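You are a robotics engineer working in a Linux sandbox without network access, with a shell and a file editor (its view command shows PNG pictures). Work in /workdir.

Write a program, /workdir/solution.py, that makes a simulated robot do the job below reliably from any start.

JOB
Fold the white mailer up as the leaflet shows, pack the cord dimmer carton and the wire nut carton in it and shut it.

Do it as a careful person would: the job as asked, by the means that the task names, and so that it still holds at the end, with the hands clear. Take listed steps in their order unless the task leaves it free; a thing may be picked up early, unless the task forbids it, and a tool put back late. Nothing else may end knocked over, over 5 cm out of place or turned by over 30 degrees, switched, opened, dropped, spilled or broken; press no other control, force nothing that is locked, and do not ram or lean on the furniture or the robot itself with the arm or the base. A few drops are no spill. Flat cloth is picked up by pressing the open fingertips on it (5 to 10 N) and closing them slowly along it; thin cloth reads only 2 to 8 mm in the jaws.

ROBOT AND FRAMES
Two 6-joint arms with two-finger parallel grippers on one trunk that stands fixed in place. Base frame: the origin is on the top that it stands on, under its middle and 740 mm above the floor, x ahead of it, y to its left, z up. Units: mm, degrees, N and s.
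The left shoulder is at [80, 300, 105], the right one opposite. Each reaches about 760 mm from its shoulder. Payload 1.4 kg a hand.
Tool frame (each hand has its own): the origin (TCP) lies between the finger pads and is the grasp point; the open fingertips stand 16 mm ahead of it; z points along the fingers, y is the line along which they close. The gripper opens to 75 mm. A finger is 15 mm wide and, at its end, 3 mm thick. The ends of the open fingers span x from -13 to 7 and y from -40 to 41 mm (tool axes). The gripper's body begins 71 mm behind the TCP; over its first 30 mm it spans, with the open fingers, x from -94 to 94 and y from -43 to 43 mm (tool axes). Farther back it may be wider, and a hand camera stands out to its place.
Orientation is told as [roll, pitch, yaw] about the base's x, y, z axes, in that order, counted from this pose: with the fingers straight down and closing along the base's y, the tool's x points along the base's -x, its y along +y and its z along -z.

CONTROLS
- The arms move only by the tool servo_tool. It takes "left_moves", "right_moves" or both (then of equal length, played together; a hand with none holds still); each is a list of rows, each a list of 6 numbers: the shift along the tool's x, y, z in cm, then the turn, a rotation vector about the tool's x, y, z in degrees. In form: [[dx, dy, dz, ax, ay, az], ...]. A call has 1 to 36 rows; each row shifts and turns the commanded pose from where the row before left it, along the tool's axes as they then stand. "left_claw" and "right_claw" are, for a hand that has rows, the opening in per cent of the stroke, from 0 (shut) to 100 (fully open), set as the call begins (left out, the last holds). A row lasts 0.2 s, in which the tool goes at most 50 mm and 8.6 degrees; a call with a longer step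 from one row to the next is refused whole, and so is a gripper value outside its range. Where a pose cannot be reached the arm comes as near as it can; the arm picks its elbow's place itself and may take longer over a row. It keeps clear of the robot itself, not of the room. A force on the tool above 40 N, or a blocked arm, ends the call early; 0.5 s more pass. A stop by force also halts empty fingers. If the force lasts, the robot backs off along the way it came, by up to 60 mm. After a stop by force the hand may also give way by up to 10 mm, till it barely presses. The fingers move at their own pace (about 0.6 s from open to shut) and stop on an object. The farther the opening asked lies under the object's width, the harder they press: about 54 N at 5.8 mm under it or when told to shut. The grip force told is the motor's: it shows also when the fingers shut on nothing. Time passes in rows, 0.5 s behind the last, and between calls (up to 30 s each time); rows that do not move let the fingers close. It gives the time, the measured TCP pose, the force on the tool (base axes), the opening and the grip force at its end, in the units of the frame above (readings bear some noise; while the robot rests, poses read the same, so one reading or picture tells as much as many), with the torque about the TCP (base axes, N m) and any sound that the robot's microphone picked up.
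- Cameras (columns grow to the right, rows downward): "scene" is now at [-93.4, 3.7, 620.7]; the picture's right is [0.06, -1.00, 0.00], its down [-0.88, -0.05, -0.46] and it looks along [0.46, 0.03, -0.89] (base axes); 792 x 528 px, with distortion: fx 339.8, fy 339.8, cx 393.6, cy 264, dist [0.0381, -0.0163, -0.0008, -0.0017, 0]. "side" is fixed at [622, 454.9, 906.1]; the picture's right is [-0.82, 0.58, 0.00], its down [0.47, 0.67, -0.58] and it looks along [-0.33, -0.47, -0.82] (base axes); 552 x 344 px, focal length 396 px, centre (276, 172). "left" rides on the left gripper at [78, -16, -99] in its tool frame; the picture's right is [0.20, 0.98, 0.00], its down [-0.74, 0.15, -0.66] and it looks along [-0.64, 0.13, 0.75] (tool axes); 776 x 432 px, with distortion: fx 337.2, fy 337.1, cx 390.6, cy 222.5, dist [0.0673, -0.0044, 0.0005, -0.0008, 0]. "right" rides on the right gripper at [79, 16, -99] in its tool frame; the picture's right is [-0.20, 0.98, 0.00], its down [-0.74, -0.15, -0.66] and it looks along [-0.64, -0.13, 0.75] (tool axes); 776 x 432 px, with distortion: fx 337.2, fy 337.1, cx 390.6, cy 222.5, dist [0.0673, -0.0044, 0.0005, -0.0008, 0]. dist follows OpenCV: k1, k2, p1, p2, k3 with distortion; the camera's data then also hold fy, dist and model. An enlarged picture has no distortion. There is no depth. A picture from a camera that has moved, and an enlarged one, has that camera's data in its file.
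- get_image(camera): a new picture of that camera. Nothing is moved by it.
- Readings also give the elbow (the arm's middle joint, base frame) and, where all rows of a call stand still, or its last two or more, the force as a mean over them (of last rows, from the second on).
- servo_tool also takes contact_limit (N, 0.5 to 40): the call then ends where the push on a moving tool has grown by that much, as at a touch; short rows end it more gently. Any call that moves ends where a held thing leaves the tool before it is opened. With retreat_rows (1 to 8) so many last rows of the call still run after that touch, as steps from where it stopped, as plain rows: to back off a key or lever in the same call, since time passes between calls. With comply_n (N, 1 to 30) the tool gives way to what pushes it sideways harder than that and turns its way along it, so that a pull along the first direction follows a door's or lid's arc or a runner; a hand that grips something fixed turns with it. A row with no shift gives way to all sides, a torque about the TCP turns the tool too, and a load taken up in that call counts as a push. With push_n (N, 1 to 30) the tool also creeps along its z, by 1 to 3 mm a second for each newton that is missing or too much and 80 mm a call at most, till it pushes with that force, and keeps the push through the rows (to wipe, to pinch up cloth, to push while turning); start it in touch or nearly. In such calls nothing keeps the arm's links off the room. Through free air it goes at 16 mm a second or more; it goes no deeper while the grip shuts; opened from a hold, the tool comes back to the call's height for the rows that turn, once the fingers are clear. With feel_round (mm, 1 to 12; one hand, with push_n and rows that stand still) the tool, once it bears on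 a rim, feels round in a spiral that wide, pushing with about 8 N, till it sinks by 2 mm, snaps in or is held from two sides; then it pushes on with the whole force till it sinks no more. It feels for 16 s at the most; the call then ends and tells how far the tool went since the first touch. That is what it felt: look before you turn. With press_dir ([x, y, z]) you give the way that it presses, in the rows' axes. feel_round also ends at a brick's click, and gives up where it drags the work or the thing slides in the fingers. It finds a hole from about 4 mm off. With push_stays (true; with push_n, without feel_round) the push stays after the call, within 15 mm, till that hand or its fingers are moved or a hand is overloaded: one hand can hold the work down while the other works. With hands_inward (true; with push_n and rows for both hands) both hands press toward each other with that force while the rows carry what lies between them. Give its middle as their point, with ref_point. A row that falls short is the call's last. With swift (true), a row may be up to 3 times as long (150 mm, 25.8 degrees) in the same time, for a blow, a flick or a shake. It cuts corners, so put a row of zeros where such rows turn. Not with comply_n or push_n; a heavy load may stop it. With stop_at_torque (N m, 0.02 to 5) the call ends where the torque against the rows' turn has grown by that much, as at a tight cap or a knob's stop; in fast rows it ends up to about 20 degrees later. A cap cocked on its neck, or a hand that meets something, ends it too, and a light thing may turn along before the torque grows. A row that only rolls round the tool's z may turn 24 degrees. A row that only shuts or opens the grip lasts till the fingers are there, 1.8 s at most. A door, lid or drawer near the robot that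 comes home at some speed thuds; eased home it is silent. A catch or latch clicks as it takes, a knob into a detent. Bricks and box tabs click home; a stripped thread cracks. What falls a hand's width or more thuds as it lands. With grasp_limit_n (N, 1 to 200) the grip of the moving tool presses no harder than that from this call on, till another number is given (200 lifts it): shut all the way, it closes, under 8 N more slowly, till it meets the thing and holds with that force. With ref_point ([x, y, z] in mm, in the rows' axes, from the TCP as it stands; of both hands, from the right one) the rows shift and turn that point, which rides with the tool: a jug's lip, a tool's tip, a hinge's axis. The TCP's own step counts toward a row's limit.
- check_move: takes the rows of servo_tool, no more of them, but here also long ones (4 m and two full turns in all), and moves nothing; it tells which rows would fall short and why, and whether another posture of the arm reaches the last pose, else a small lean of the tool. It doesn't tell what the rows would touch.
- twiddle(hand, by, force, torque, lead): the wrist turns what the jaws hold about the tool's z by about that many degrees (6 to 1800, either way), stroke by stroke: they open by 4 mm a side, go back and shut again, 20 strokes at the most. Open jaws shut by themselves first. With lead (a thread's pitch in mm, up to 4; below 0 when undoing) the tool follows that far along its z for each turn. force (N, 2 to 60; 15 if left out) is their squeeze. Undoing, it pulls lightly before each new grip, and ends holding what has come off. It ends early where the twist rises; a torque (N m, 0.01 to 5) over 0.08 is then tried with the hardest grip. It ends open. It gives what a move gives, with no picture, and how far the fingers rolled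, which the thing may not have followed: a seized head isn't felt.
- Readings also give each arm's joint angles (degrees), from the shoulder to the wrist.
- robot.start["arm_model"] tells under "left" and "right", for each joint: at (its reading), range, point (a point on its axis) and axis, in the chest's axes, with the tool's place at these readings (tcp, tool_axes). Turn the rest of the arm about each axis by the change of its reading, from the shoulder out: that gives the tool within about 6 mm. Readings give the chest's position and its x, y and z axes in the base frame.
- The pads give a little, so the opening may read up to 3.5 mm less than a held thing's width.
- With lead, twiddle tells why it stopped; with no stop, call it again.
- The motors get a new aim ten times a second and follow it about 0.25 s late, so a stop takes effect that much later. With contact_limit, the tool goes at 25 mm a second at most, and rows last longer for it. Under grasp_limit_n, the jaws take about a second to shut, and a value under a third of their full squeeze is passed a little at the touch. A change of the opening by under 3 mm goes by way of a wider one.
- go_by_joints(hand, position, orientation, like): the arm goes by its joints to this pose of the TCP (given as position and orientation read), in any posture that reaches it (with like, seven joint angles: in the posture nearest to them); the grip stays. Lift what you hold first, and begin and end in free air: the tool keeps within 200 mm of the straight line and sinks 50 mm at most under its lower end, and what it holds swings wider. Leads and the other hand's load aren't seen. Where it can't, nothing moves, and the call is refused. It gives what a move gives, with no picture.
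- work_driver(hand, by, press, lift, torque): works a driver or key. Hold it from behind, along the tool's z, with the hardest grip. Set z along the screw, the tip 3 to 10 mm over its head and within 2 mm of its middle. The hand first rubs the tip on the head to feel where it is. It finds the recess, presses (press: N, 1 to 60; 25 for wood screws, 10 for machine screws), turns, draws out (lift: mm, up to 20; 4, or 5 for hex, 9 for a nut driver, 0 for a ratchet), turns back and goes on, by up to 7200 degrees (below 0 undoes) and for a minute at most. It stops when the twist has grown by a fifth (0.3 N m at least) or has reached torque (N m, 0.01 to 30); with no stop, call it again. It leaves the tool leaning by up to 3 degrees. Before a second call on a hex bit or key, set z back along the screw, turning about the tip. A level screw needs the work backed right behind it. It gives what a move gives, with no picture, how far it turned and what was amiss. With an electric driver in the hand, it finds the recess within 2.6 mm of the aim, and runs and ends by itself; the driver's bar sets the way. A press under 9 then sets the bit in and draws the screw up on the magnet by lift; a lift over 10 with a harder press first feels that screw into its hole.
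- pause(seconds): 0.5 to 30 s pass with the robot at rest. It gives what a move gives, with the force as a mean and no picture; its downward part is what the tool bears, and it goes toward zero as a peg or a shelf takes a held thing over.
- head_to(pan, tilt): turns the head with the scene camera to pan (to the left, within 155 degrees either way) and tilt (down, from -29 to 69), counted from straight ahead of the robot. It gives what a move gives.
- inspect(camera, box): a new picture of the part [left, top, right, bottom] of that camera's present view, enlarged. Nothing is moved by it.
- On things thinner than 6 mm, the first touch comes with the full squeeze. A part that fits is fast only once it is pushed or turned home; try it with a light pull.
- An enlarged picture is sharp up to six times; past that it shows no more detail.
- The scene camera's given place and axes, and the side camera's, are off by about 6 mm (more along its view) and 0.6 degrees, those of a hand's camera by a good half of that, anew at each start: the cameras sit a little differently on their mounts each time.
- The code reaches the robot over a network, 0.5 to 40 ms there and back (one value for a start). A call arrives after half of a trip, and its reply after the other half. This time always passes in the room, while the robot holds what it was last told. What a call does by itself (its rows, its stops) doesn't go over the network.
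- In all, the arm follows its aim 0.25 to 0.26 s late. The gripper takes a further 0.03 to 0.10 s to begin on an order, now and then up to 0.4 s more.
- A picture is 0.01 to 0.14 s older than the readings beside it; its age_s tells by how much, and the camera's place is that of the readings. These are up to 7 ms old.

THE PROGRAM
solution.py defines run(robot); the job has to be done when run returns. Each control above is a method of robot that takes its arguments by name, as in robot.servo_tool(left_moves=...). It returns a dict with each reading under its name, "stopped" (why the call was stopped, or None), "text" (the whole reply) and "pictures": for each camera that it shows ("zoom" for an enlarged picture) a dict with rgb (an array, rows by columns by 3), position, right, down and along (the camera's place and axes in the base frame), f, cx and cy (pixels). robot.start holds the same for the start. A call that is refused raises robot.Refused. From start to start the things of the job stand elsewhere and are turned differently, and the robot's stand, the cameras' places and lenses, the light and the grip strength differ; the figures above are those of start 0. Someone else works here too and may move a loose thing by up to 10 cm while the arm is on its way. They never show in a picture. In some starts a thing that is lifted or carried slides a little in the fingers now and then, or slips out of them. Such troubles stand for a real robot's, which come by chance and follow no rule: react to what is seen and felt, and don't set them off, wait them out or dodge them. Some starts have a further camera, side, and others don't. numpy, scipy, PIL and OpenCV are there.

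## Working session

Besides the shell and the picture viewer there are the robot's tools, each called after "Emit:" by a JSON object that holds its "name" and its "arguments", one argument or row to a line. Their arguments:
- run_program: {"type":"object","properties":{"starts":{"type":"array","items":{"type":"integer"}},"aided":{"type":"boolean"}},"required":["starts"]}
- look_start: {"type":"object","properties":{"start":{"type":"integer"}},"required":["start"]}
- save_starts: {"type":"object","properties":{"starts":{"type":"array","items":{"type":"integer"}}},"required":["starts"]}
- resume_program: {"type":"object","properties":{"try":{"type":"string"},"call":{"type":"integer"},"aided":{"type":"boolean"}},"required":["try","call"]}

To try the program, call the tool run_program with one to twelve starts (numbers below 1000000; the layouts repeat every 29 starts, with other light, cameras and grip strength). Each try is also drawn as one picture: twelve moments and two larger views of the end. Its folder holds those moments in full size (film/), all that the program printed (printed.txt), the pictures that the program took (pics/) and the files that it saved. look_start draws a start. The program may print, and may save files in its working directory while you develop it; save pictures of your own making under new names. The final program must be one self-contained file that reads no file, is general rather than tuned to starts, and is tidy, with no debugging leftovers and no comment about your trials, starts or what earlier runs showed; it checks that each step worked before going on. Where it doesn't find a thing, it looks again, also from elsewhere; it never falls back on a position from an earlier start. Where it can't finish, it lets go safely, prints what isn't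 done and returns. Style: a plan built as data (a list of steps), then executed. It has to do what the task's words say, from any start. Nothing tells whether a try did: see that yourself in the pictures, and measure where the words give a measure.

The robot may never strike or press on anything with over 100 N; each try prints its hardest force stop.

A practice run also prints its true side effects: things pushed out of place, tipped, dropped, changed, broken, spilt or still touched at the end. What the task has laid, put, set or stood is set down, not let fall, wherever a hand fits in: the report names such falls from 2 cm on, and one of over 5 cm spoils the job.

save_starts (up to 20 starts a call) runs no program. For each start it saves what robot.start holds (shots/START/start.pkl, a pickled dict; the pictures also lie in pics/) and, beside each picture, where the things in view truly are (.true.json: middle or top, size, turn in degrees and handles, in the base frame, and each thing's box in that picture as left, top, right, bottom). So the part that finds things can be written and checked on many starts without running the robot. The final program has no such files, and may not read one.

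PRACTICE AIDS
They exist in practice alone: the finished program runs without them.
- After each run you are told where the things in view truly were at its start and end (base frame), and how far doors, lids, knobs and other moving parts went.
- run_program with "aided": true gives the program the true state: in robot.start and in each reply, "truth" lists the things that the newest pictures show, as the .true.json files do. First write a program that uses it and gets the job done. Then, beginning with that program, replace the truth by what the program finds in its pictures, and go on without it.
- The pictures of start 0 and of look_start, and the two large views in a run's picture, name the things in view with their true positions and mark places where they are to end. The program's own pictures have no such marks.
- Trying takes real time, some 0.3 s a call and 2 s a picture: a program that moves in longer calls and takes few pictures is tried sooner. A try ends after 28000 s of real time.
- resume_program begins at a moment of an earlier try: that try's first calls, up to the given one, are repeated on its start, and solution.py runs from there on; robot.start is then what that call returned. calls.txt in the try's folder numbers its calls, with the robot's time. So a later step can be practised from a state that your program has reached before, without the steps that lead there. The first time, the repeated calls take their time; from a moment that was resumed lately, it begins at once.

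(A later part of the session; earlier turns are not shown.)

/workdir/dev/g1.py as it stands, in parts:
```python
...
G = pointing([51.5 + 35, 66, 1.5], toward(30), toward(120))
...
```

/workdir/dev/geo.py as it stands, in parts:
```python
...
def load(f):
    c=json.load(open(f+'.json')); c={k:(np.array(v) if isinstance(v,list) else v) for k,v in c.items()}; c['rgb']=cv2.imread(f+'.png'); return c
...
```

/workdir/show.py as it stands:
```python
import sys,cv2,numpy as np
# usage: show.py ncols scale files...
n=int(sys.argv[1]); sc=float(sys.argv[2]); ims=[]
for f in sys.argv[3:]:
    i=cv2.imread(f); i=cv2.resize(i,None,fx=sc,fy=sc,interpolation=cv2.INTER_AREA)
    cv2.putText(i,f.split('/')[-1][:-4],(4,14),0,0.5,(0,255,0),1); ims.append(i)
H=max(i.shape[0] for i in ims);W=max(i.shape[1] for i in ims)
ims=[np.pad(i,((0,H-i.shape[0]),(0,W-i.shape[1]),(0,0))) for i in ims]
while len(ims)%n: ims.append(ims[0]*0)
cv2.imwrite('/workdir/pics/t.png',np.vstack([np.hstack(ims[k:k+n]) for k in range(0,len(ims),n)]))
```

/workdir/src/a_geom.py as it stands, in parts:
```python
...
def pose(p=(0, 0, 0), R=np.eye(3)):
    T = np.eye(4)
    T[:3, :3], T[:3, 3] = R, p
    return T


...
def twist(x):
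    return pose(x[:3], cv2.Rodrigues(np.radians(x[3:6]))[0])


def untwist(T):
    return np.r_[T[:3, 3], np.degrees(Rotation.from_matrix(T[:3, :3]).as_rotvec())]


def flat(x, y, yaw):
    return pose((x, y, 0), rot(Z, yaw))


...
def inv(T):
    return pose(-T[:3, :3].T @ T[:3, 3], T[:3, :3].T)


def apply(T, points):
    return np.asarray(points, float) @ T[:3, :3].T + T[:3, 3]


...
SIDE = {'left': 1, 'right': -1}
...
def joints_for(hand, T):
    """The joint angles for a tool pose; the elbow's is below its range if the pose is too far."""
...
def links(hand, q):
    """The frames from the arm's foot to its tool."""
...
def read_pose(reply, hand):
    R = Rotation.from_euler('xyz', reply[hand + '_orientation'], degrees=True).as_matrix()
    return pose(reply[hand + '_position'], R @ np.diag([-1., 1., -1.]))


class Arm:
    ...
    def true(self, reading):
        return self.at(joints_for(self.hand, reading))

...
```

Emit:
{"name": "resume_program", "arguments": {
  "try": "063_start1",
  "call": 299,
  "aided": true
}}

```text
start 1: the program ran to its end; ended at 484 s after 44 calls; force stops 0; side effects: none; picture: runs/064_start1/film.png
truly, at the start (base frame, mm): white mailer middle [296.0, 7.0, 2.0], turned 95.0 degrees; cord dimmer carton middle [250.0, 429.0, 9.0], turned 46.0 degrees; white mailer inside top [292.0, 7.0, 3.0], turned 95.0 degrees; wire nut carton middle [250.0, -322.0, 9.0], turned -56.0 degrees; white mailer left inner wall middle [314.0, -181.0, 2.0], turned to -0.0 degrees (shut 90.0, open 0.0); white mailer left wall top middle [311.0, -147.0, 2.0], turned to -0.0 degrees (shut 90.0, open 0.0); yellow t-shirt middle [50.0, 578.0, 35.0], its own corners (two of the hem, then the upper outer ends) [[77.0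, 536.0, 1.0], [40.0, 576.0, 1.0], [77.0, 691.0, 1.0], [86.0, 608.0, 1.0]], the middle of its top edge [71.0, 610.0, 58.0], 16% lying open; white mailer left front ear middle [388.0, -92.0, 2.0], turned to -0.0 degrees (shut 90.0, open 0.0); white mailer left outer wall middle [308.0, -112.0, 2.0], turned to -0.0 degrees (shut 90.0, open 0.0); white mailer left back ear middle [225.0, -108.0, 2.0], turned to 0.0 degrees (shut 90.0, open 0.0); white mailer right inner wall middle [278.0, 195.0, 2.0], turned to -0.0 degrees (shut 90.0, open 0.0); white mailer front wall middle [378.0, 15.0, 2.0], turned to 0.0 degrees (shut 90.0, open 0.0); white mailer left lid wing middle [142.0, -108.0, 2.0], turned to 0.0 degrees (shut 90.0, open 0.0); white mailer right wall top middle [281.0, 161.0, 2.0], turned to -0.0 degrees (shut 90.0, open 0.0); white mailer back wall middle [213.0, -1.0, 2.0], turned to -0.0 degrees (shut 90.0, open 0.0); white mailer right outer wall middle [285.0, 127.0, 2.0], turned to -0.0 degrees (shut 90.0, open 0.0)
truly, at the end (base frame, mm): white mailer middle [282.0, 1.0, 2.0], turned -89.0 degrees; cord dimmer carton middle [282.0, -4.0, 12.0], turned -90.0 degrees; wire nut carton middle [284.0, 2.0, 30.0], turned 90.0 degrees; white mailer right wall top middle [283.0, -84.0, 65.0], turned to 90.5 degrees (shut 90.0, open 0.0); white mailer left wall top middle [280.0, 86.0, 65.0], turned to 88.5 degrees (shut 90.0, open 0.0); white mailer right outer wall middle [283.0, -88.0, 33.0], turned to 89.5 degrees (shut 90.0, open 0.0); white mailer left outer wall middle [280.0, 89.0, 33.0], turned to 89.6 degrees (shut 90.0, open 0.0); white mailer right front ear middle [251.0, -85.0, 34.0], turned to 89.4 degrees (shut 90.0, open 0.0); white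 mailer left front ear middle [248.0, 85.0, 34.0], turned to 89.4 degrees (shut 90.0, open 0.0); white mailer right inner wall middle [283.0, -81.0, 34.0], turned to 88.9 degrees (shut 90.0, open 0.0); white mailer left inner wall middle [280.0, 82.0, 34.0], turned to 90.8 degrees (shut 90.0, open 0.0); white mailer right lid wing middle [285.0, -75.0, 39.0], turned to 92.1 degrees (shut 90.0, open 0.0); white mailer right back ear middle [312.0, -84.0, 31.0], turned to 89.4 degrees (shut 90.0, open 0.0); white mailer left back ear middle [308.0, 86.0, 31.0], turned to 89.4 degrees (shut 90.0, open 0.0); white mailer left lid wing middle [282.0, 77.0, 39.0], turned to 91.5 degrees (shut 90.0, open 0.0); white mailer lid middle [283.0, 1.0, 62.0], turned to 92.1 degrees (shut 90.0, open 0.0)
truly, parts that move: white mailer left inner wall turns from 90 (shut) to 0 (open) degrees: -0 at the start, -0 to 90.8 on the way, 90.8 at the end; white mailer left wall top turns from 90 (shut) to 0 (open) degrees: -0 at the start, -0 to 91 on the way, 88.5 at the end; white mailer left front ear turns from 90 (shut) to 0 (open) degrees: -0 at the start, -0 to 89.4 on the way, 89.4 at the end; white mailer left outer wall turns from 90 (shut) to 0 (open) degrees: -0 at the start, -0 to 89.6 on the way, 89.6 at the end; white mailer left back ear turns from 90 (shut) to 0 (open) degrees: 0 at the start, 0 to 89.4 on the way, 89.4 at the end; white mailer right inner wall turns from 90 (shut) to 0 (open) degrees: -0 at the start, -0 to 88.9 on the way, 88.9 at the end; white mailer front wall turns from 90 (shut) to 0 (open) degrees: 0 at the start, 0 to 85.5 on the way, 83.7 at the end; white mailer left lid wing turns from 90 (shut) to 0 (open) degrees: 0 at the start, 0 to 91.7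 on the way, 91.5 at the end
1.  -0.1] F [ 0.9  1.8 -0.6] w 49.9 0.0  M ([281.0, 3.0, 2.0], -89.0, 0) riliwi=92.2 tufl=45.8 li=11.0 leliwi=91.5 bawa=86.5 frwa=85.5
(25, 60, 22) t446.8 l [ -6.4  34.5 169.1] lag [ 3.7 -0.5  3.2] [ 0.2 -1.2 -0.3] F [ 0.8 -0.5  2.3] w 49.9 0.0  M ([281.0, 3.0, 2.0], -89.0, 0) riliwi=92.2 tufl=57.7 li=16.2 leliwi=91.5 bawa=91.2 frwa=85.5
(35, 80, 20) t448.1 l [-25.6  35.4 142.4] lag [-0.4  0.4  2.3] [ 0.  -0.1 -0.2] F [-2.  -2.   4.8] w 49.9 0.0  M ([281.0, 3.0, 2.0], -89.0, 0) riliwi=92.1 tufl=77.6 li=29.5 leliwi=91.5 bawa=91.2 frwa=85.5
(45, 95, 17) t449.2 l [-39.3  35.6 117.1] lag [-7.5  0.6  0.3] [-0.2  1.4  0. ] F [-3.1  0.1  3.1] w 50.2 0.7  M ([281.0, 3.0, 2.0], -89.0, 0) riliwi=92.1 tufl=86.9 li=43.7 leliwi=91.5 frwa=85.5 bawa=91.2
(55, 104, 17) t450.3 l [-44.5  35.6  96.6] lag [-9.6  0.6 -0.7] [-0.1  1.9  0.2] F [-3.2 -0.9  3.7] w 50.4 1.3  M ([281.0, 3.0, 2.0], -89.0, 0) riliwi=92.1 tufl=95.3 li=54.6 leliwi=91.5 frwa=85.4
(64, 108, 17) t451.9 l [-43.7  37.3  81.3] lag [-7.2  2.3 -0.4] [0.5 1.4 0.2] F [-3.   0.9  1.9] w 50.4 1.1  M ([281.0, 3.0, 2.0], -89.0, 0) riliwi=92.1 tufl=104.3 li=58.6 leliwi=91.5 frwa=85.4
(71, 104, 17) t453.3 l [-44.5  37.2  72.6] lag [-4.1  2.2  2.1] [0.7 0.7 0.2] F [-3.7 -0.7  4.5] w 50.2 2.6  M ([282.0, 3.0, 2.0], -89.0, 0) riliwi=92.1 tufl=104.9 li=65.8 leliwi=91.5 frwa=85.4
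71 t454.2 l [ 1.  37.  89.7] lag [-2.9  2.  -0.9] [0.6 0.7 0.2] F [-1.4 -0.1  0.4] w 49.9 1.4  M ([282.0, 3.0, 2.0], -89.0, 0) riliwi=92.1 tufl=101.5 li=64.7 leliwi=91.5 frwa=85.4
76 t455.1 l [ 2.8 36.3 88.4] lag [1.  1.3 2.6] [ 0.2 -0.8  0.2] F [-0.6  1.8  1. ] w 49.9 0.2  M ([282.0, 3.0, 2.0], -89.0, 0) riliwi=92.1 tufl=99.8 li=64.0 leliwi=91.5 frwa=83.7
85 t456.1 l [-0.1 36.3 79.9] lag [0.8 1.3 3.1] [-0.1 -0.9  0.2] F [-0.6 -0.3  4.9] w 49.7 0.1  M ([282.0, 3.0, 2.0], -89.0, 0) riliwi=92.1 li=73.0 tufl=98.5 leliwi=91.5 frwa=83.7
96 t457.0 l [-2.2 36.5 67.9] lag [0.  1.5 2.5] [ 0.4 -0.5  0.1] F [-0.5  1.3  3.3] w 49.7 0.0  M ([282.0, 3.0, 2.0], -89.0, 0) riliwi=92.1 li=86.4 tufl=91.7 leliwi=91.5 frwa=83.7
pressed t467.2 l [-3.3 35.3 63.2] lag [-0.2  5.2  2.4] [ 1.3 -0.4  0.1] F [ 0.6 -0.3  3.3] w 49.7 0.1  M ([281.0, 3.0, 2.0], -89.0, 0) riliwi=92.1 li=92.2 tufl=87.1 frwa=83.7 leliwi=91.5
off t469.2 l [-27.   34.5  92.5] lag [ 0.1 -0.5 -0. ] [ 0.1 -0.1 -0.1] F [ 0.4  0.8 -0.1] w 49.9 0.0  M ([281.0, 3.0, 2.0], -89.0, 0) riliwi=92.1 li=92.2 tufl=87.1 leliwi=91.5 frwa=83.7
LOOK t484.3 M ([282.0, 1.0, 2.0], -89.0, 0) riliwi=92.1 leliwi=91.5 li=92.1
```

```bash
cd /workdir; ls runs/064_start1/pics | tail -4; python3 show.py 2 0.9 $(ls runs/064_start1/pics/*zoom.png | tail -1) $(ls runs/064_start1/pics/*side.png | tail -1)
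```

```text
393_zoom.json
393_zoom.png
394_side.json
394_side.png
```

View /workdir/pics/t.png

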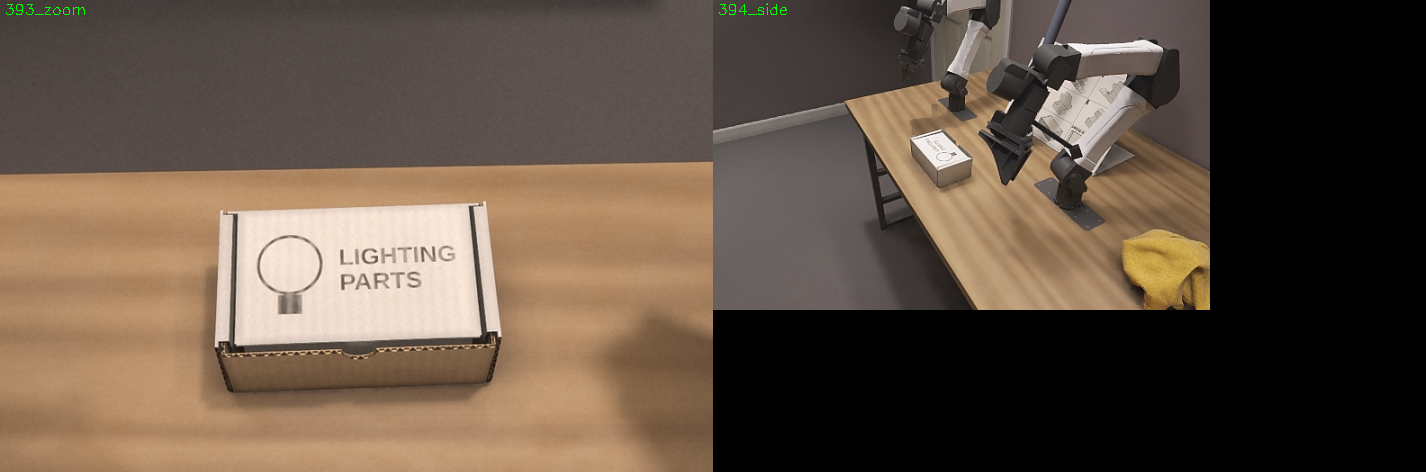

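```bash
cd /workdir && python3 show.py 4 0.47 $(for i in 0 2 3 5 7 9 12 14 17 20 23 26; do echo shots/$i/pics/000_scene.png; done); python3 - <<'EOF'
import pickle,json,numpy as np
np.set_printoptions(precision=1,suppress=True,linewidth=200)
for i in range(29):
    s=pickle.load(open('shots/%d/start.pkl'%i,'rb')); T={}
    for c in ('scene','side','left','right'):
        try:
            for t in json.load(open('shots/%d/pics/000_%s.true.json'%(i,c)))['things']: T[t['name']]=t
        except Exception: pass
    f=lambda n:(tuple(int(v) for v in T[n]['centre'][:2])+(int(T[n].get('yaw',0)),)) if n in T else None
    print(i,f('white mailer'),f('cord dimmer carton'),f('wire nut carton'),[(n[:8],f(n)[:2]) for n in T if 'mailer' not in n and 'carton' not in n],np.array(s['left_position']).round(),np.array(s['right_position']).round(), s['head pan, tilt'])
print([k for k in s]); print({k:(v.shape if k=='rgb' else v) for k,v in s['pictures']['scene'].items()})
print(pickle.load(open('state/cal1.pkl','rb')))
EOF
```

```text
0 (172, 8, 101) (195, 359, -64) (300, -334, -130) [] [398. 298. 138.] [ 399. -299.  131.] [3.2, 62.3]
1 (296, 7, 95) (250, 429, 46) (250, -322, -56) [('yellow t', (50, 578))] [246. 488. 131.] [ 399. -298.  130.] [-1.2, 61.6]
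2 (205, 102, 120) (257, 592, -60) (238, -100, -57) [] [399. 298. 119.] [ 398. -298.  131.] [19.9, 56.4]
3 (398, -248, -4) (732, -126, -37) (155, -43, 110) [] [396. 299. 131.] [ 400. -298.  130.] [-26.1, 53.9]
4 (190, 166, 101) (276, 486, 127) (237, -121, -156) [('yellow t', (0, 728))] [159. 540. 137.] [ 399. -298.  131.] [17.0, 63.2]
5 (183, 28, 68) (253, 387, 160) (284, -208, 105) [] [398. 298. 138.] [ 398. -298.  130.] [8.4, 57.5]
6 (203, 211, 65) (197, 614, -37) (231, -83, -51) [] [400. 298. 115.] [ 398. -298.  131.] [35.8, 68.1]
7 (182, 76, 110) (128, 428, 136) (297, -189, -60) [('yellow t', (0, 628)), ('white li', (52, 875)), ('blue lin', (-48, 850))] [ 83. 570. 112.] [ 399. -298.  131.] [24.4, 68.6]
8 (220, 127, 118) (178, 535, 16) (188, -189, -55) [] [397. 298. 132.] [ 398. -298.  131.] [23.2, 56.9]
9 (219, 157, 76) (123, 517, 40) (137, -177, 100) [] [398. 298. 128.] [ 399. -298.  131.] [23.1, 68.8]
10 (248, 226, 107) (95, 529, -2) (146, -73, -99) [] [400. 298. 114.] [ 397. -298.  132.] [35.2, 65.1]
11 (235, 112, 106) (197, 456, 62) (151, -174, 1) [('yellow t', (0, 678))] [158. 539. 124.] [ 398. -298.  131.] [34.5, 66.1]
12 (211, 200, 70) (249, 598, -29) (15, -128, 114) [] [398. 298. 129.] [ 399. -298.  131.] [23.4, 68.8]
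13 (189, 37, 97) (259, 339, -106) (172, -449, -173) [] [399. 298. 129.] [ 198. -533.  128.] [-11.2, 66.0]
14 (244, 172, 106) (138, 615, -59) (94, -107, -158) [] [399. 298. 118.] [ 397. -298.  131.] [32.5, 65.2]
15 (185, 115, 97) (249, 452, -180) (162, -177, 97) [('yellow t', (0, 678)), ('white li', (52, 925)), ('blue lin', (-48, 900))] [187. 626. 121.] [ 399. -298.  130.] [22.8, 66.9]
16 (266, 175, 105) (130, 449, -89) (192, -209, 134) [] [398. 298. 132.] [ 398. -298.  131.] [17.7, 66.0]
17 (250, 75, 70) (162, 519, -173) (70, -132, -11) [] [400. 297. 110.] [ 398. -298.  131.] [26.2, 63.1]
18 (217, 197, 103) (206, 557, 18) (123, -123, 1) [] [400. 298. 114.] [ 398. -298.  131.] [36.1, 59.7]
19 (148, 27, 108) (155, 464, 4) (250, -235, -167) [] [397. 298. 131.] [ 398. -298.  131.] [23.3, 68.4]
20 (236, 218, 117) (53, 573, 159) (241, -60, 50) [] [400. 298. 114.] [ 398. -298.  131.] [43.2, 68.6]
21 (253, 135, 60) (122, 525, -145) (161, -159, 114) [] [399. 298. 132.] [ 397. -298.  132.] [18.2, 58.5]
22 (200, -68, 111) (230, 364, 42) (180, -417, -84) [('yellow t', (50, 528))] [399. 298. 128.] [ 214. -512.  131.] [-6.2, 65.5]
23 (194, 94, 125) (275, 500, 148) (189, -220, 80) [('yellow t', (0, 678)), ('white li', (52, 925))] [160. 539. 135.] [ 398. -298.  131.] [18.9, 54.5]
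24 (316, 48, 67) (223, 492, -128) (204, -222, 119) [('yellow t', (50, 678))] [205. 519. 131.] [ 398. -298.  131.] [21.3, 68.8]
25 (176, 101, 68) (262, 555, -66) (188, -155, -165) [] [400. 297. 116.] [ 397. -298.  131.] [30.1, 54.6]
26 (217, 127, 105) (159, 532, 47) (200, -116, 110) [] [399. 298. 121.] [ 398. -298.  131.] [34.0, 63.4]
27 (267, 138, 82) (170, 648, -107) (123, -71, 157) [] [399. 298. 132.] [ 398. -298.  131.] [40.9, 60.6]
28 (248, 207, 58) (266, 563, -130) (136, -90, -134) [] [400. 298. 119.] [ 399. -298.  131.] [23.9, 56.6]
['stopped', 'text', 't', 'left_position', 'left_orientation', 'left_ft_force', 'left_moment', 'left_width', 'left_grasp_force', 'left_joint angles', 'left_elbow', 'right_position', 'right_orientation', 'right_ft_force', 'right_moment', 'right_width', 'right_grasp_force', 'right_joint angles', 'right_elbow', 'chest position', 'chest axes', 'head pan, tilt', 'pictures', 'arm_model']
{'position': array([-92.7,  29.9, 627.8]), 'right': array([ 0.4, -0.9,  0. ]), 'down': array([-0.8, -0.3, -0.6]), 'along': array([ 0.5,  0.2, -0.8]), 'f': 347.2, 'cx': 393.6, 'cy': 264.0, 'fy': 347.3, 'dist': array([ 0., -0., -0., -0.,  0.]), 'model': 'radial', 'age_s': 0.042, 'rgb': (528, 792, 3)}
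{'left': array([[ 0.1, -0.1,  0.1,  0.9,  1.3,  0.7],
       [ 3.1,  1.1, -4.9,  0.3, -0.5, -0.4],
       [ 3.3,  1.4, -4.4, -0. , -0.1, -0.2]]), 'right': array([[-1. ,  0.2,  0.7,  2.3, -1.1, -2.2],
       [ 9.6, -0.1, -5.2, -0.7, -0.6,  0.3],
       [ 0.9,  6.1, -0.4,  0.1,  0. , -0. ]])}
```

View /workdir/pics/t.png

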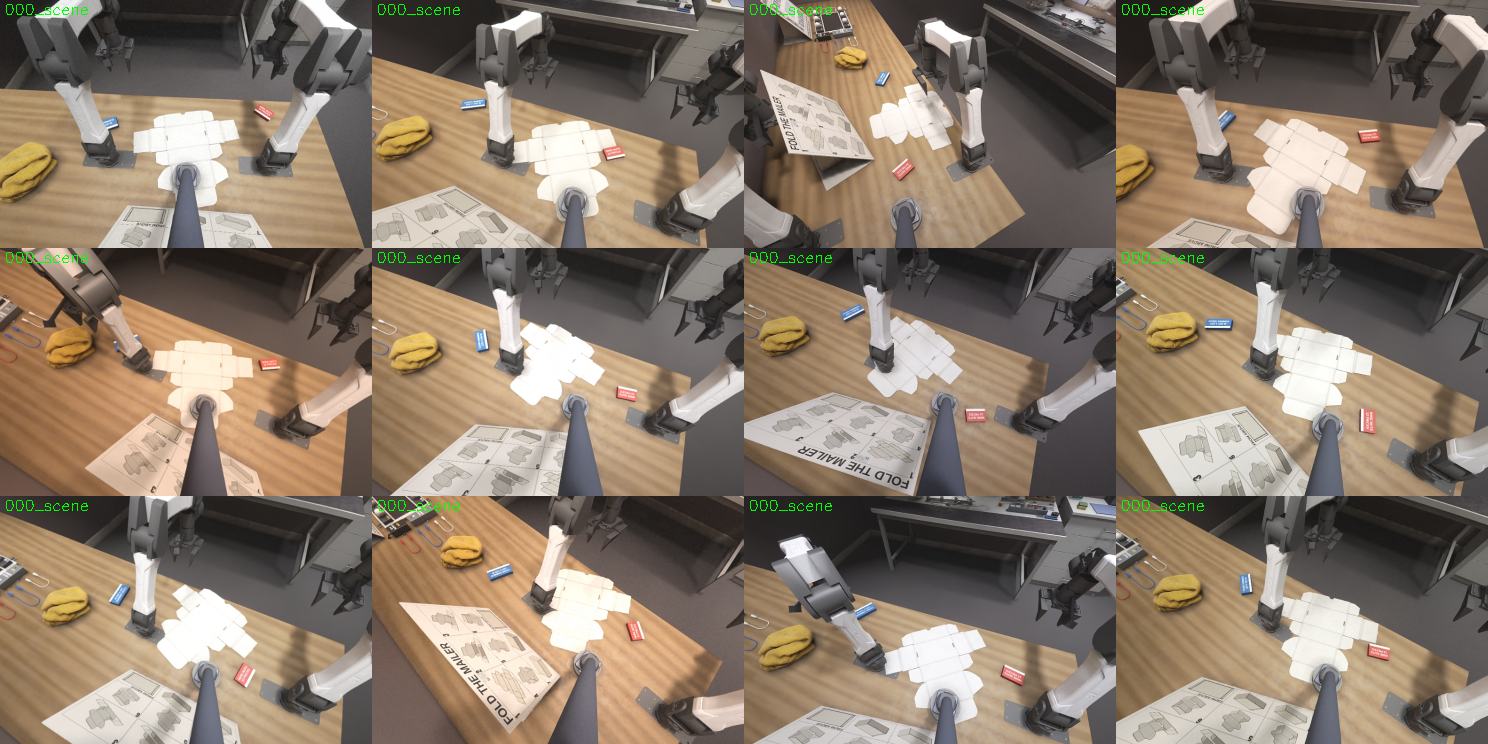

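```bash
cd /workdir && cat > src/d_see.py <<'EOF'


# ---------------------------------------------------------------- pictures

class View:
    """A picture with its camera, whose pose can be put right."""

    def __init__(self, picture, correction=np.eye(4)):
        self.data, self.rgb = picture, picture['rgb'].astype('f4')
        axes = np.column_stack([picture['right'], picture['down'], picture['along']])
        self.told = pose(picture['position'], Rotation.from_matrix(axes).as_matrix())
        self.pose = correction @ self.told

    def project(self, points, camera=None):
        d = apply(inv(self.pose if camera is None else camera), points)
        x, y = np.moveaxis(d[..., :2] / np.maximum(d[..., 2:], 5), -1, 0)
        k1, k2, p1, p2, k3 = self.data.get('dist', np.zeros(5))
        r2 = np.minimum(x * x + y * y, 3.5)
        gain = 1 + k1 * r2 + k2 * r2 ** 2 + k3 * r2 ** 3
        x, y = x * gain + 2 * p1 * x * y + p2 * (r2 + 2 * x * x), y * gain + p1 * (r2 + 2 * y * y) + 2 * p2 * x * y
        return np.stack([self.data['f'] * x + self.data['cx'], self.data.get('fy', self.data['f']) * y + self.data['cy']], -1)

    def sample(self, image, uv):
        uv = uv.astype('f4')
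        return cv2.remap(image, uv[..., 0], uv[..., 1], cv2.INTER_LINEAR)
EOF
cat > dev/v1.py <<'EOF'
for f in ('a_geom','b_rig','c_card','d_see'): exec(open('/workdir/src/%s.py'%f).read())
import pickle,json
np.set_printoptions(precision=1,suppress=True,linewidth=200)
xs=np.arange(800,-200,-4.); ys=np.arange(800,-700,-4.); G=np.stack([*np.meshgrid(xs,ys,indexing='ij'),np.zeros((len(xs),len(ys)))],-1); ims=[]
for i in range(29):
    s=pickle.load(open('shots/%d/start.pkl'%i,'rb')); v=View(s['pictures']['scene']); im=v.sample(v.rgb,v.project(G))
    ch=im[...,2]/(im[...,0]+1); near=(abs(G[...,0]-150)<150)&(abs(G[...,1])<450)&(im[...,0]>1); t=np.percentile(ch[near],25)
    wood=(abs(ch-t)<.1)&(im[...,0]>60)
    e=[xs[np.argmax(cv2.blur(wood[:,abs(ys-y)<50].mean(1)[:,None],(1,3))[:,0]>.25)] for y in (450,-200)]
    r=ys[::-1][np.argmax(wood[abs(xs-200)<100].mean(0)[::-1]>.3)]
    print(i,'edge',e,'right end',r,'wood b/r %.2f'%t,np.median(im[wood&near],0),'card',np.percentile(im[near],97,axis=0))
    if i in (3,6,9,12,20,27,28,13): ims.append(im[...,::-1].astype('u1'))
cv2.imwrite('pics/t.png',np.vstack([np.hstack(ims[:4]),np.hstack(ims[4:])]))
EOF
python3 dev/v1.py
```

```text
0 edge [np.float64(380.0), np.float64(380.0)] right end -556.0 wood b/r 0.69 [184.  158.  124.9] card [253.8 254.2 252. ]
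1 edge [np.float64(432.0), np.float64(432.0)] right end -584.0 wood b/r 0.60 [201.5 161.8 122. ] card [255.  252.  241.5]
2 edge [np.float64(380.0), np.float64(380.0)] right end -424.0 wood b/r 0.65 [193.6 163.1 125.4] card [255.  254.5 246.5]
3 edge [np.float64(636.0), np.float64(800.0)] right end -372.0 wood b/r 0.62 [169.3 140.1 110. ] card [236.8 226.1 218.9]
4 edge [np.float64(368.0), np.float64(368.0)] right end -392.0 wood b/r 0.67 [164.7 138.7 109.6] card [221.6 217.6 213.9]
5 edge [np.float64(384.0), np.float64(376.0)] right end -524.0 wood b/r 0.61 [178.  141.4 107. ] card [252.7 237.4 224.9]
6 edge [np.float64(276.0), np.float64(312.0)] right end -384.0 wood b/r 0.66 [199.3 166.3 130.7] card [255.  255.  253.9]
7 edge [np.float64(376.0), np.float64(368.0)] right end -516.0 wood b/r 0.53 [202.9 152.2 107.1] card [255.  243.8 221. ]
8 edge [np.float64(380.0), np.float64(384.0)] right end -464.0 wood b/r 0.65 [182.4 153.6 117. ] card [242.  239.1 232.5]
9 edge [np.float64(212.0), np.float64(324.0)] right end -416.0 wood b/r 0.68 [202.6 170.9 136.7] card [255. 255. 255.]
10 edge [np.float64(368.0), np.float64(380.0)] right end -372.0 wood b/r 0.64 [194.7 160.6 125.3] card [255.  247.5 238.5]
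11 edge [np.float64(380.0), np.float64(384.0)] right end -416.0 wood b/r 0.62 [184.7 150.2 114.1] card [253.4 243.  232.1]
12 edge [np.float64(376.0), np.float64(372.0)] right end -364.0 wood b/r 0.70 [173.1 147.  120.6] card [230.  226.9 230. ]
13 edge [np.float64(372.0), np.float64(364.0)] right end -576.0 wood b/r 0.73 [180.3 161.3 130. ] card [245.5 254.4 254.9]
14 edge [np.float64(372.0), np.float64(384.0)] right end -416.0 wood b/r 0.68 [182.9 155.9 124. ] card [254.7 254.7 250.6]
15 edge [np.float64(372.0), np.float64(376.0)] right end -464.0 wood b/r 0.67 [159.6 135.1 106.9] card [227.3 227.9 223.4]
16 edge [np.float64(368.0), np.float64(368.0)] right end -564.0 wood b/r 0.70 [187.1 165.1 130.3] card [244.1 249.5 248.5]
17 edge [np.float64(368.0), np.float64(376.0)] right end -424.0 wood b/r 0.69 [195.3 168.5 133.8] card [255. 255. 255.]
18 edge [np.float64(360.0), np.float64(360.0)] right end -352.0 wood b/r 0.60 [181.3 147.5 110.1] card [240.6 229.8 213.5]
19 edge [np.float64(104.0), np.float64(320.0)] right end -540.0 wood b/r 0.58 [187.4 147.9 109.1] card [255.  249.1 235. ]
20 edge [np.float64(244.0), np.float64(368.0)] right end -360.0 wood b/r 0.59 [217.1 170.2 128.7] card [255.  255.  251.5]
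21 edge [np.float64(388.0), np.float64(388.0)] right end -372.0 wood b/r 0.66 [166.4 139.8 109.8] card [224.5 218.8 211.9]
22 edge [np.float64(420.0), np.float64(420.0)] right end -616.0 wood b/r 0.64 [202.  168.8 127.8] card [255. 255. 255.]
23 edge [np.float64(376.0), np.float64(372.0)] right end -420.0 wood b/r 0.70 [185.1 160.2 130.8] card [249.4 248.8 251.8]
24 edge [np.float64(444.0), np.float64(440.0)] right end -468.0 wood b/r 0.62 [167.  136.5 105.2] card [235.3 227.  217.8]
25 edge [np.float64(240.0), np.float64(372.0)] right end -424.0 wood b/r 0.65 [183.8 154.5 119.4] card [252.2 246.6 238.3]
26 edge [np.float64(224.0), np.float64(324.0)] right end -408.0 wood b/r 0.68 [181.8 155.4 121.9] card [246.6 244.6 238. ]
27 edge [np.float64(240.0), np.float64(372.0)] right end -356.0 wood b/r 0.65 [177.2 149.3 115.7] card [240.1 235.1 227.4]
28 edge [np.float64(364.0), np.float64(376.0)] right end -344.0 wood b/r 0.70 [179.1 156.1 126. ] card [237.3 237.  234.8]
```

View /workdir/pics/t.png

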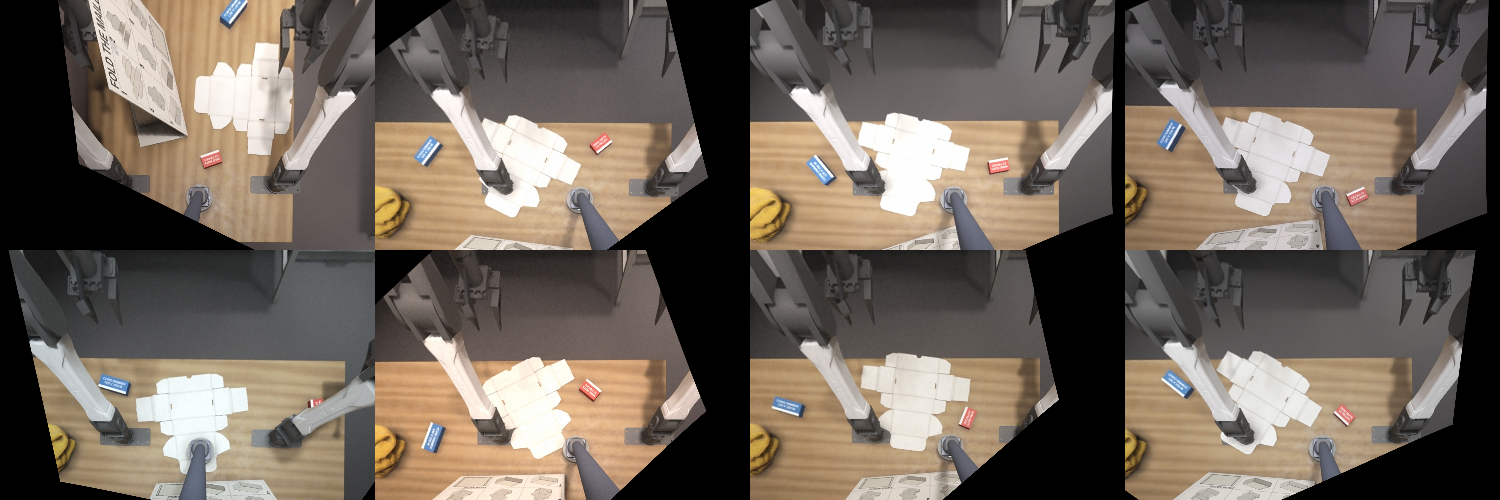

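```bash
cd /workdir
cat > dev/mkcal2.py <<'EOF'
exec(open('/workdir/src/a_geom.py').read())
import pickle
np.set_printoptions(precision=2,suppress=True,linewidth=160)
def cam_pose(c): return pose(c['position'], Rotation.from_matrix(np.column_stack([c['right'], c['down'], c['along']])).as_matrix())
M=flat(296,7.4,5.3)
def grav(h,q):
    F=links(h,q); s=SIDE[h]; m=[(0.5*(F[1][:3,3]+F[2][:3,3]),1,1.2),(F[2][:3,3],1,.8),(0.5*(F[2][:3,3]+F[3][:3,3]),2,.6),(F[3][:3,3],2,.4),(F[4][:3,3],3,.4),(apply(F[6],(-40,0,-90)),5,.7)]
    ax=[-s*F[0][:3,2],F[1][:3,1],F[2][:3,1],F[3][:3,1],-s*F[4][:3,0],-s*F[5][:3,2]]
    return np.array([sum(np.cross(p-F[j][:3,3],-Z*9.8*w)@ax[j] for p,k,w in m if k>=j) for j in range(6)])/1000
for run in ('015_start1','015_start30'):
  D=pickle.load(open('runs/%s/fit.pkl'%run,'rb'))
  for h in SIDE:
    data=[(joints_for(h,read_pose(r,h)),inv(read_pose(r,h))@cam_pose(c),M@C) for hh,r,c,C,i in D if hh==h and i['n']>60]
    gs=[grav(h,q) for q,_,_ in data]; dq=[np.sign(b[0]-a[0]) for a,b in zip([data[0]]+data,data)]
    for mode in ('plain','sag','scale','back'):
      def f(x,full=False):
        e=x[:18].reshape(3,6); o=[]
        for (q,mount,C),g,d in zip(data,gs,dq):
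            ex={'plain':0,'sag':x[18:]*g,'scale':x[18:]*(q-[50,20,90,60,90,0])/50,'back':x[18:]*d}[mode]
            Tm=C@inv(mount@twist(e[2])); o.append(untwist(inv(Tm)@twist(e[1])@links(h,q+e[0]+ex)[-1])*[1,1,1,3,3,3])
        if full: return np.array(o)
        return np.r_[np.ravel(o)*2,x/np.r_[[3]*6,[6]*3,[1]*3,[3]*3,[.3]*3,[1]*6]]
      r=least_squares(f,np.zeros(24),loss='cauchy'); o=f(r.x,True); print(run,h,mode,len(data),'cost %.1f'%r.cost,np.median(abs(o),0),*r.x.reshape(4,6),sep=' ')
EOF
python3 dev/mkcal2.py
```

```text
015_start1 left plain 22 cost 43.6 [0.33 0.25 0.22 0.21 0.23 0.45] [ 0.15 -0.08  0.13  0.89  1.27  0.74] [ 3.13  1.12 -4.92  0.3  -0.53 -0.39] [ 3.35  1.45 -4.37 -0.02 -0.12 -0.21] [0. 0. 0. 0. 0. 0.]
015_start1 left sag 22 cost 37.5 [0.14 0.28 0.22 0.13 0.25 0.39] [ 0.13 -0.33  0.12  1.13  1.26  0.79] [ 3.35  0.41 -5.05  0.08 -0.68 -0.44] [ 3.65  0.9  -3.58  0.05 -0.11 -0.17] [ 0.    0.04 -0.04  0.7   0.58  0.08]
015_start1 left scale 22 cost 36.5 [0.22 0.24 0.22 0.15 0.27 0.21] [ 0.05 -0.07  0.37  1.06  1.23  0.74] [ 3.69 -0.29 -4.23 -0.05 -0.79 -0.49] [ 3.57  1.13 -3.85  0.03 -0.1  -0.16] [-0.02 -0.02 -0.36 -0.74 -0.31 -0.1 ]
015_start1 left back 22 cost 39.3 [0.27 0.25 0.22 0.18 0.3  0.35] [ 0.1   0.09 -0.16  1.11  1.21  0.7 ] [ 2.9   1.05 -5.76  0.23 -0.63 -0.36] [ 3.53  1.54 -4.44 -0.02 -0.11 -0.17] [-0.07  0.01  0.02 -0.06 -0.03 -0.07]
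015_start1 right plain 21 cost 36.3 [0.47 0.34 0.17 0.38 0.22 0.31] [-1.05  0.15  0.68  2.28 -1.13 -2.2 ] [ 9.62 -0.13 -5.19 -0.66 -0.56  0.31] [ 0.91  6.1  -0.41  0.06  0.02 -0.02] [0. 0. 0. 0. 0. 0.]
015_start1 right sag 21 cost 26.6 [0.36 0.3  0.12 0.21 0.16 0.29] [-0.79 -0.26 -0.27  2.8  -1.05 -1.94] [11.08 -0.09 -4.73 -0.44 -0.68  0.3 ] [0.2  4.45 1.49 0.06 0.03 0.  ] [0.   0.05 0.14 0.81 0.63 0.13]
015_start1 right scale 21 cost 29.3 [0.39 0.32 0.2  0.24 0.19 0.21] [-0.92 -0.02 -0.03  3.52 -1.07 -2.1 ] [10.88  0.48 -8.39 -0.43 -0.7   0.31] [ 0.42  5.22  0.71  0.05  0.03 -0.  ] [-0.14  0.24 -0.18 -0.93 -0.29 -0.04]
015_start1 right back 21 cost 30.5 [0.24 0.42 0.17 0.35 0.19 0.18] [-0.96  0.38  0.28  2.59 -1.11 -2.11] [ 9.89 -0.34 -6.37 -0.51 -0.71  0.3 ] [ 0.87  6.08 -0.58  0.04  0.02 -0.02] [-0.1  -0.   -0.03 -0.11 -0.08 -0.03]
015_start30 left plain 22 cost 44.3 [0.31 0.27 0.17 0.15 0.33 0.4 ] [ 0.18 -0.03  0.14  0.86  1.34  0.94] [ 3.37  1.33 -5.47  0.41 -0.53 -0.41] [ 4.89  1.52 -1.52 -0.03 -0.06 -0.1 ] [0. 0. 0. 0. 0. 0.]
015_start30 left sag 22 cost 38.7 [0.21 0.28 0.13 0.14 0.27 0.31] [ 0.17 -0.21  0.12  1.24  1.33  0.97] [ 3.65  0.91 -5.98  0.19 -0.68 -0.45] [ 4.91  0.87 -0.6   0.04 -0.03 -0.07] [ 0.    0.03 -0.07  0.67  0.58  0.25]
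015_start30 left scale 22 cost 38.4 [0.32 0.24 0.15 0.13 0.24 0.21] [0.13 0.09 0.12 1.19 1.31 0.93] [ 3.98  0.36 -5.11  0.07 -0.8  -0.5 ] [ 4.89  1.   -0.8   0.01 -0.04 -0.08] [ 0.01  0.03 -0.25 -0.6  -0.3  -0.11]
015_start30 left back 22 cost 40.2 [0.25 0.17 0.16 0.2  0.35 0.26] [ 0.15  0.09 -0.12  1.08  1.27  0.92] [ 3.28  1.44 -5.92  0.38 -0.61 -0.39] [ 4.96  1.33 -1.17 -0.03 -0.03 -0.07] [-0.04  0.01  0.01 -0.08 -0.01 -0.08]
015_start30 right plain 22 cost 36.8 [0.47 0.29 0.22 0.37 0.14 0.39] [-1.03  0.2   0.77  2.2  -1.2  -1.85] [10.01  0.25 -4.64 -0.49 -0.69  0.31] [-0.62  0.34 -4.68 -0.22  0.15  0.13] [0. 0. 0. 0. 0. 0.]
015_start30 right sag 22 cost 26.7 [0.31 0.21 0.19 0.12 0.16 0.37] [-0.83 -0.06 -0.22  2.54 -1.18 -1.66] [11.07  0.08 -3.35 -0.26 -0.85  0.3 ] [-1.3  -1.21 -2.69 -0.19  0.16  0.14] [-0.    0.05  0.17  0.74  0.68  0.23]
015_start30 right scale 22 cost 28.9 [0.38 0.23 0.17 0.2  0.2  0.25] [-0.88  0.18 -0.4   3.6  -1.19 -1.75] [10.54 -0.36 -8.3  -0.32 -0.8   0.29] [-1.13 -0.71 -3.16 -0.2   0.14  0.13] [-0.23  0.24 -0.02 -0.84 -0.23 -0.02]
015_start30 right back 22 cost 28.8 [0.22 0.37 0.17 0.25 0.19 0.18] [-0.9   0.29  0.34  2.52 -1.2  -1.76] [10.13 -0.44 -6.35 -0.45 -0.75  0.3 ] [-0.81  0.41 -4.79 -0.22  0.14  0.14] [-0.11  0.    0.   -0.1  -0.05 -0.02]
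```

```bash
cd /workdir && cat > dev/mkcal2.py <<'EOF'
exec(open('/workdir/src/a_geom.py').read())
import pickle
np.set_printoptions(precision=2,suppress=True,linewidth=160)
def cam_pose(c): return pose(c['position'], Rotation.from_matrix(np.column_stack([c['right'], c['down'], c['along']])).as_matrix())
M=flat(296,7.4,5.3)
def lever(h,q):
    F=links(h,q); s=SIDE[h]; p=apply(F[6],(-40,0,-90))
    ax=[-s*F[0][:3,2],F[1][:3,1],F[2][:3,1],F[3][:3,1],-s*F[4][:3,0],-s*F[5][:3,2]]
    return np.array([np.cross(p-F[j][:3,3],-Z)@ax[j] for j in range(6)])/1000
S=[]
for run in ('015_start1','015_start30'):
  D=pickle.load(open('runs/%s/fit.pkl'%run,'rb'))
  for h in SIDE:
    S.append((h,[(joints_for(h,read_pose(r,h)),lever(h,joints_for(h,read_pose(r,h))),inv(read_pose(r,h))@cam_pose(c),M@C) for hh,r,c,C,i in D if hh==h and i['n']>60]))
def f(x,full=False):
    o=[]; pr=[]
    for k,(h,data) in enumerate(S):
        e=x[6+18*k:24+18*k].reshape(3,6); pr.append(e.ravel()/np.r_[[3]*6,[8]*3,[1]*3,[3]*3,[.3]*3])
        for q,g,mount,C in data:
            o.append(untwist(inv(C@inv(mount@twist(e[2])))@twist(e[1])@links(h,q+e[0]+x[:6]*g)[-1])*[1,1,1,3,3,3])
    return np.array(o) if full else np.r_[np.ravel(o)*3,np.ravel(pr),x[:6]/20]
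r=least_squares(f,np.zeros(78),loss='cauchy'); print(r.x[:6],np.sqrt(np.diag(np.linalg.inv(r.jac.T@r.jac)))[:6],np.median(abs(f(r.x,True)),0)); print(r.x[6:].reshape(4,18))
EOF
time python3 dev/mkcal2.py
```

```text
[ 0.    1.53 -1.12  7.69  5.08 51.34] [20.    0.3   0.7   0.89  1.45 17.67] [0.28 0.27 0.15 0.14 0.2  0.3 ]
[[ 0.27 -0.38  0.23  1.11  1.27  0.85  4.15  0.03 -4.12 -0.08 -0.78 -0.32  3.71  0.65 -3.42  0.04 -0.1  -0.16]
 [-0.71 -0.41  0.63  2.89 -1.15 -1.92 12.04  0.14 -5.79 -0.44 -0.81  0.24  0.27  4.69  1.04  0.06  0.02 -0.01]
 [ 0.33 -0.33 -0.01  1.34  1.34  1.01  4.56  0.57 -5.5   0.04 -0.79 -0.34  4.94  0.54 -0.33  0.03 -0.03 -0.07]
 [-0.75 -0.28  0.86  2.62 -1.27 -1.65 12.11  0.41 -4.28 -0.26 -0.96  0.24 -1.26 -0.92 -3.17 -0.2   0.14  0.13]]
real	0m51.934s
user	0m55.833s
sys	0m0.056s
```

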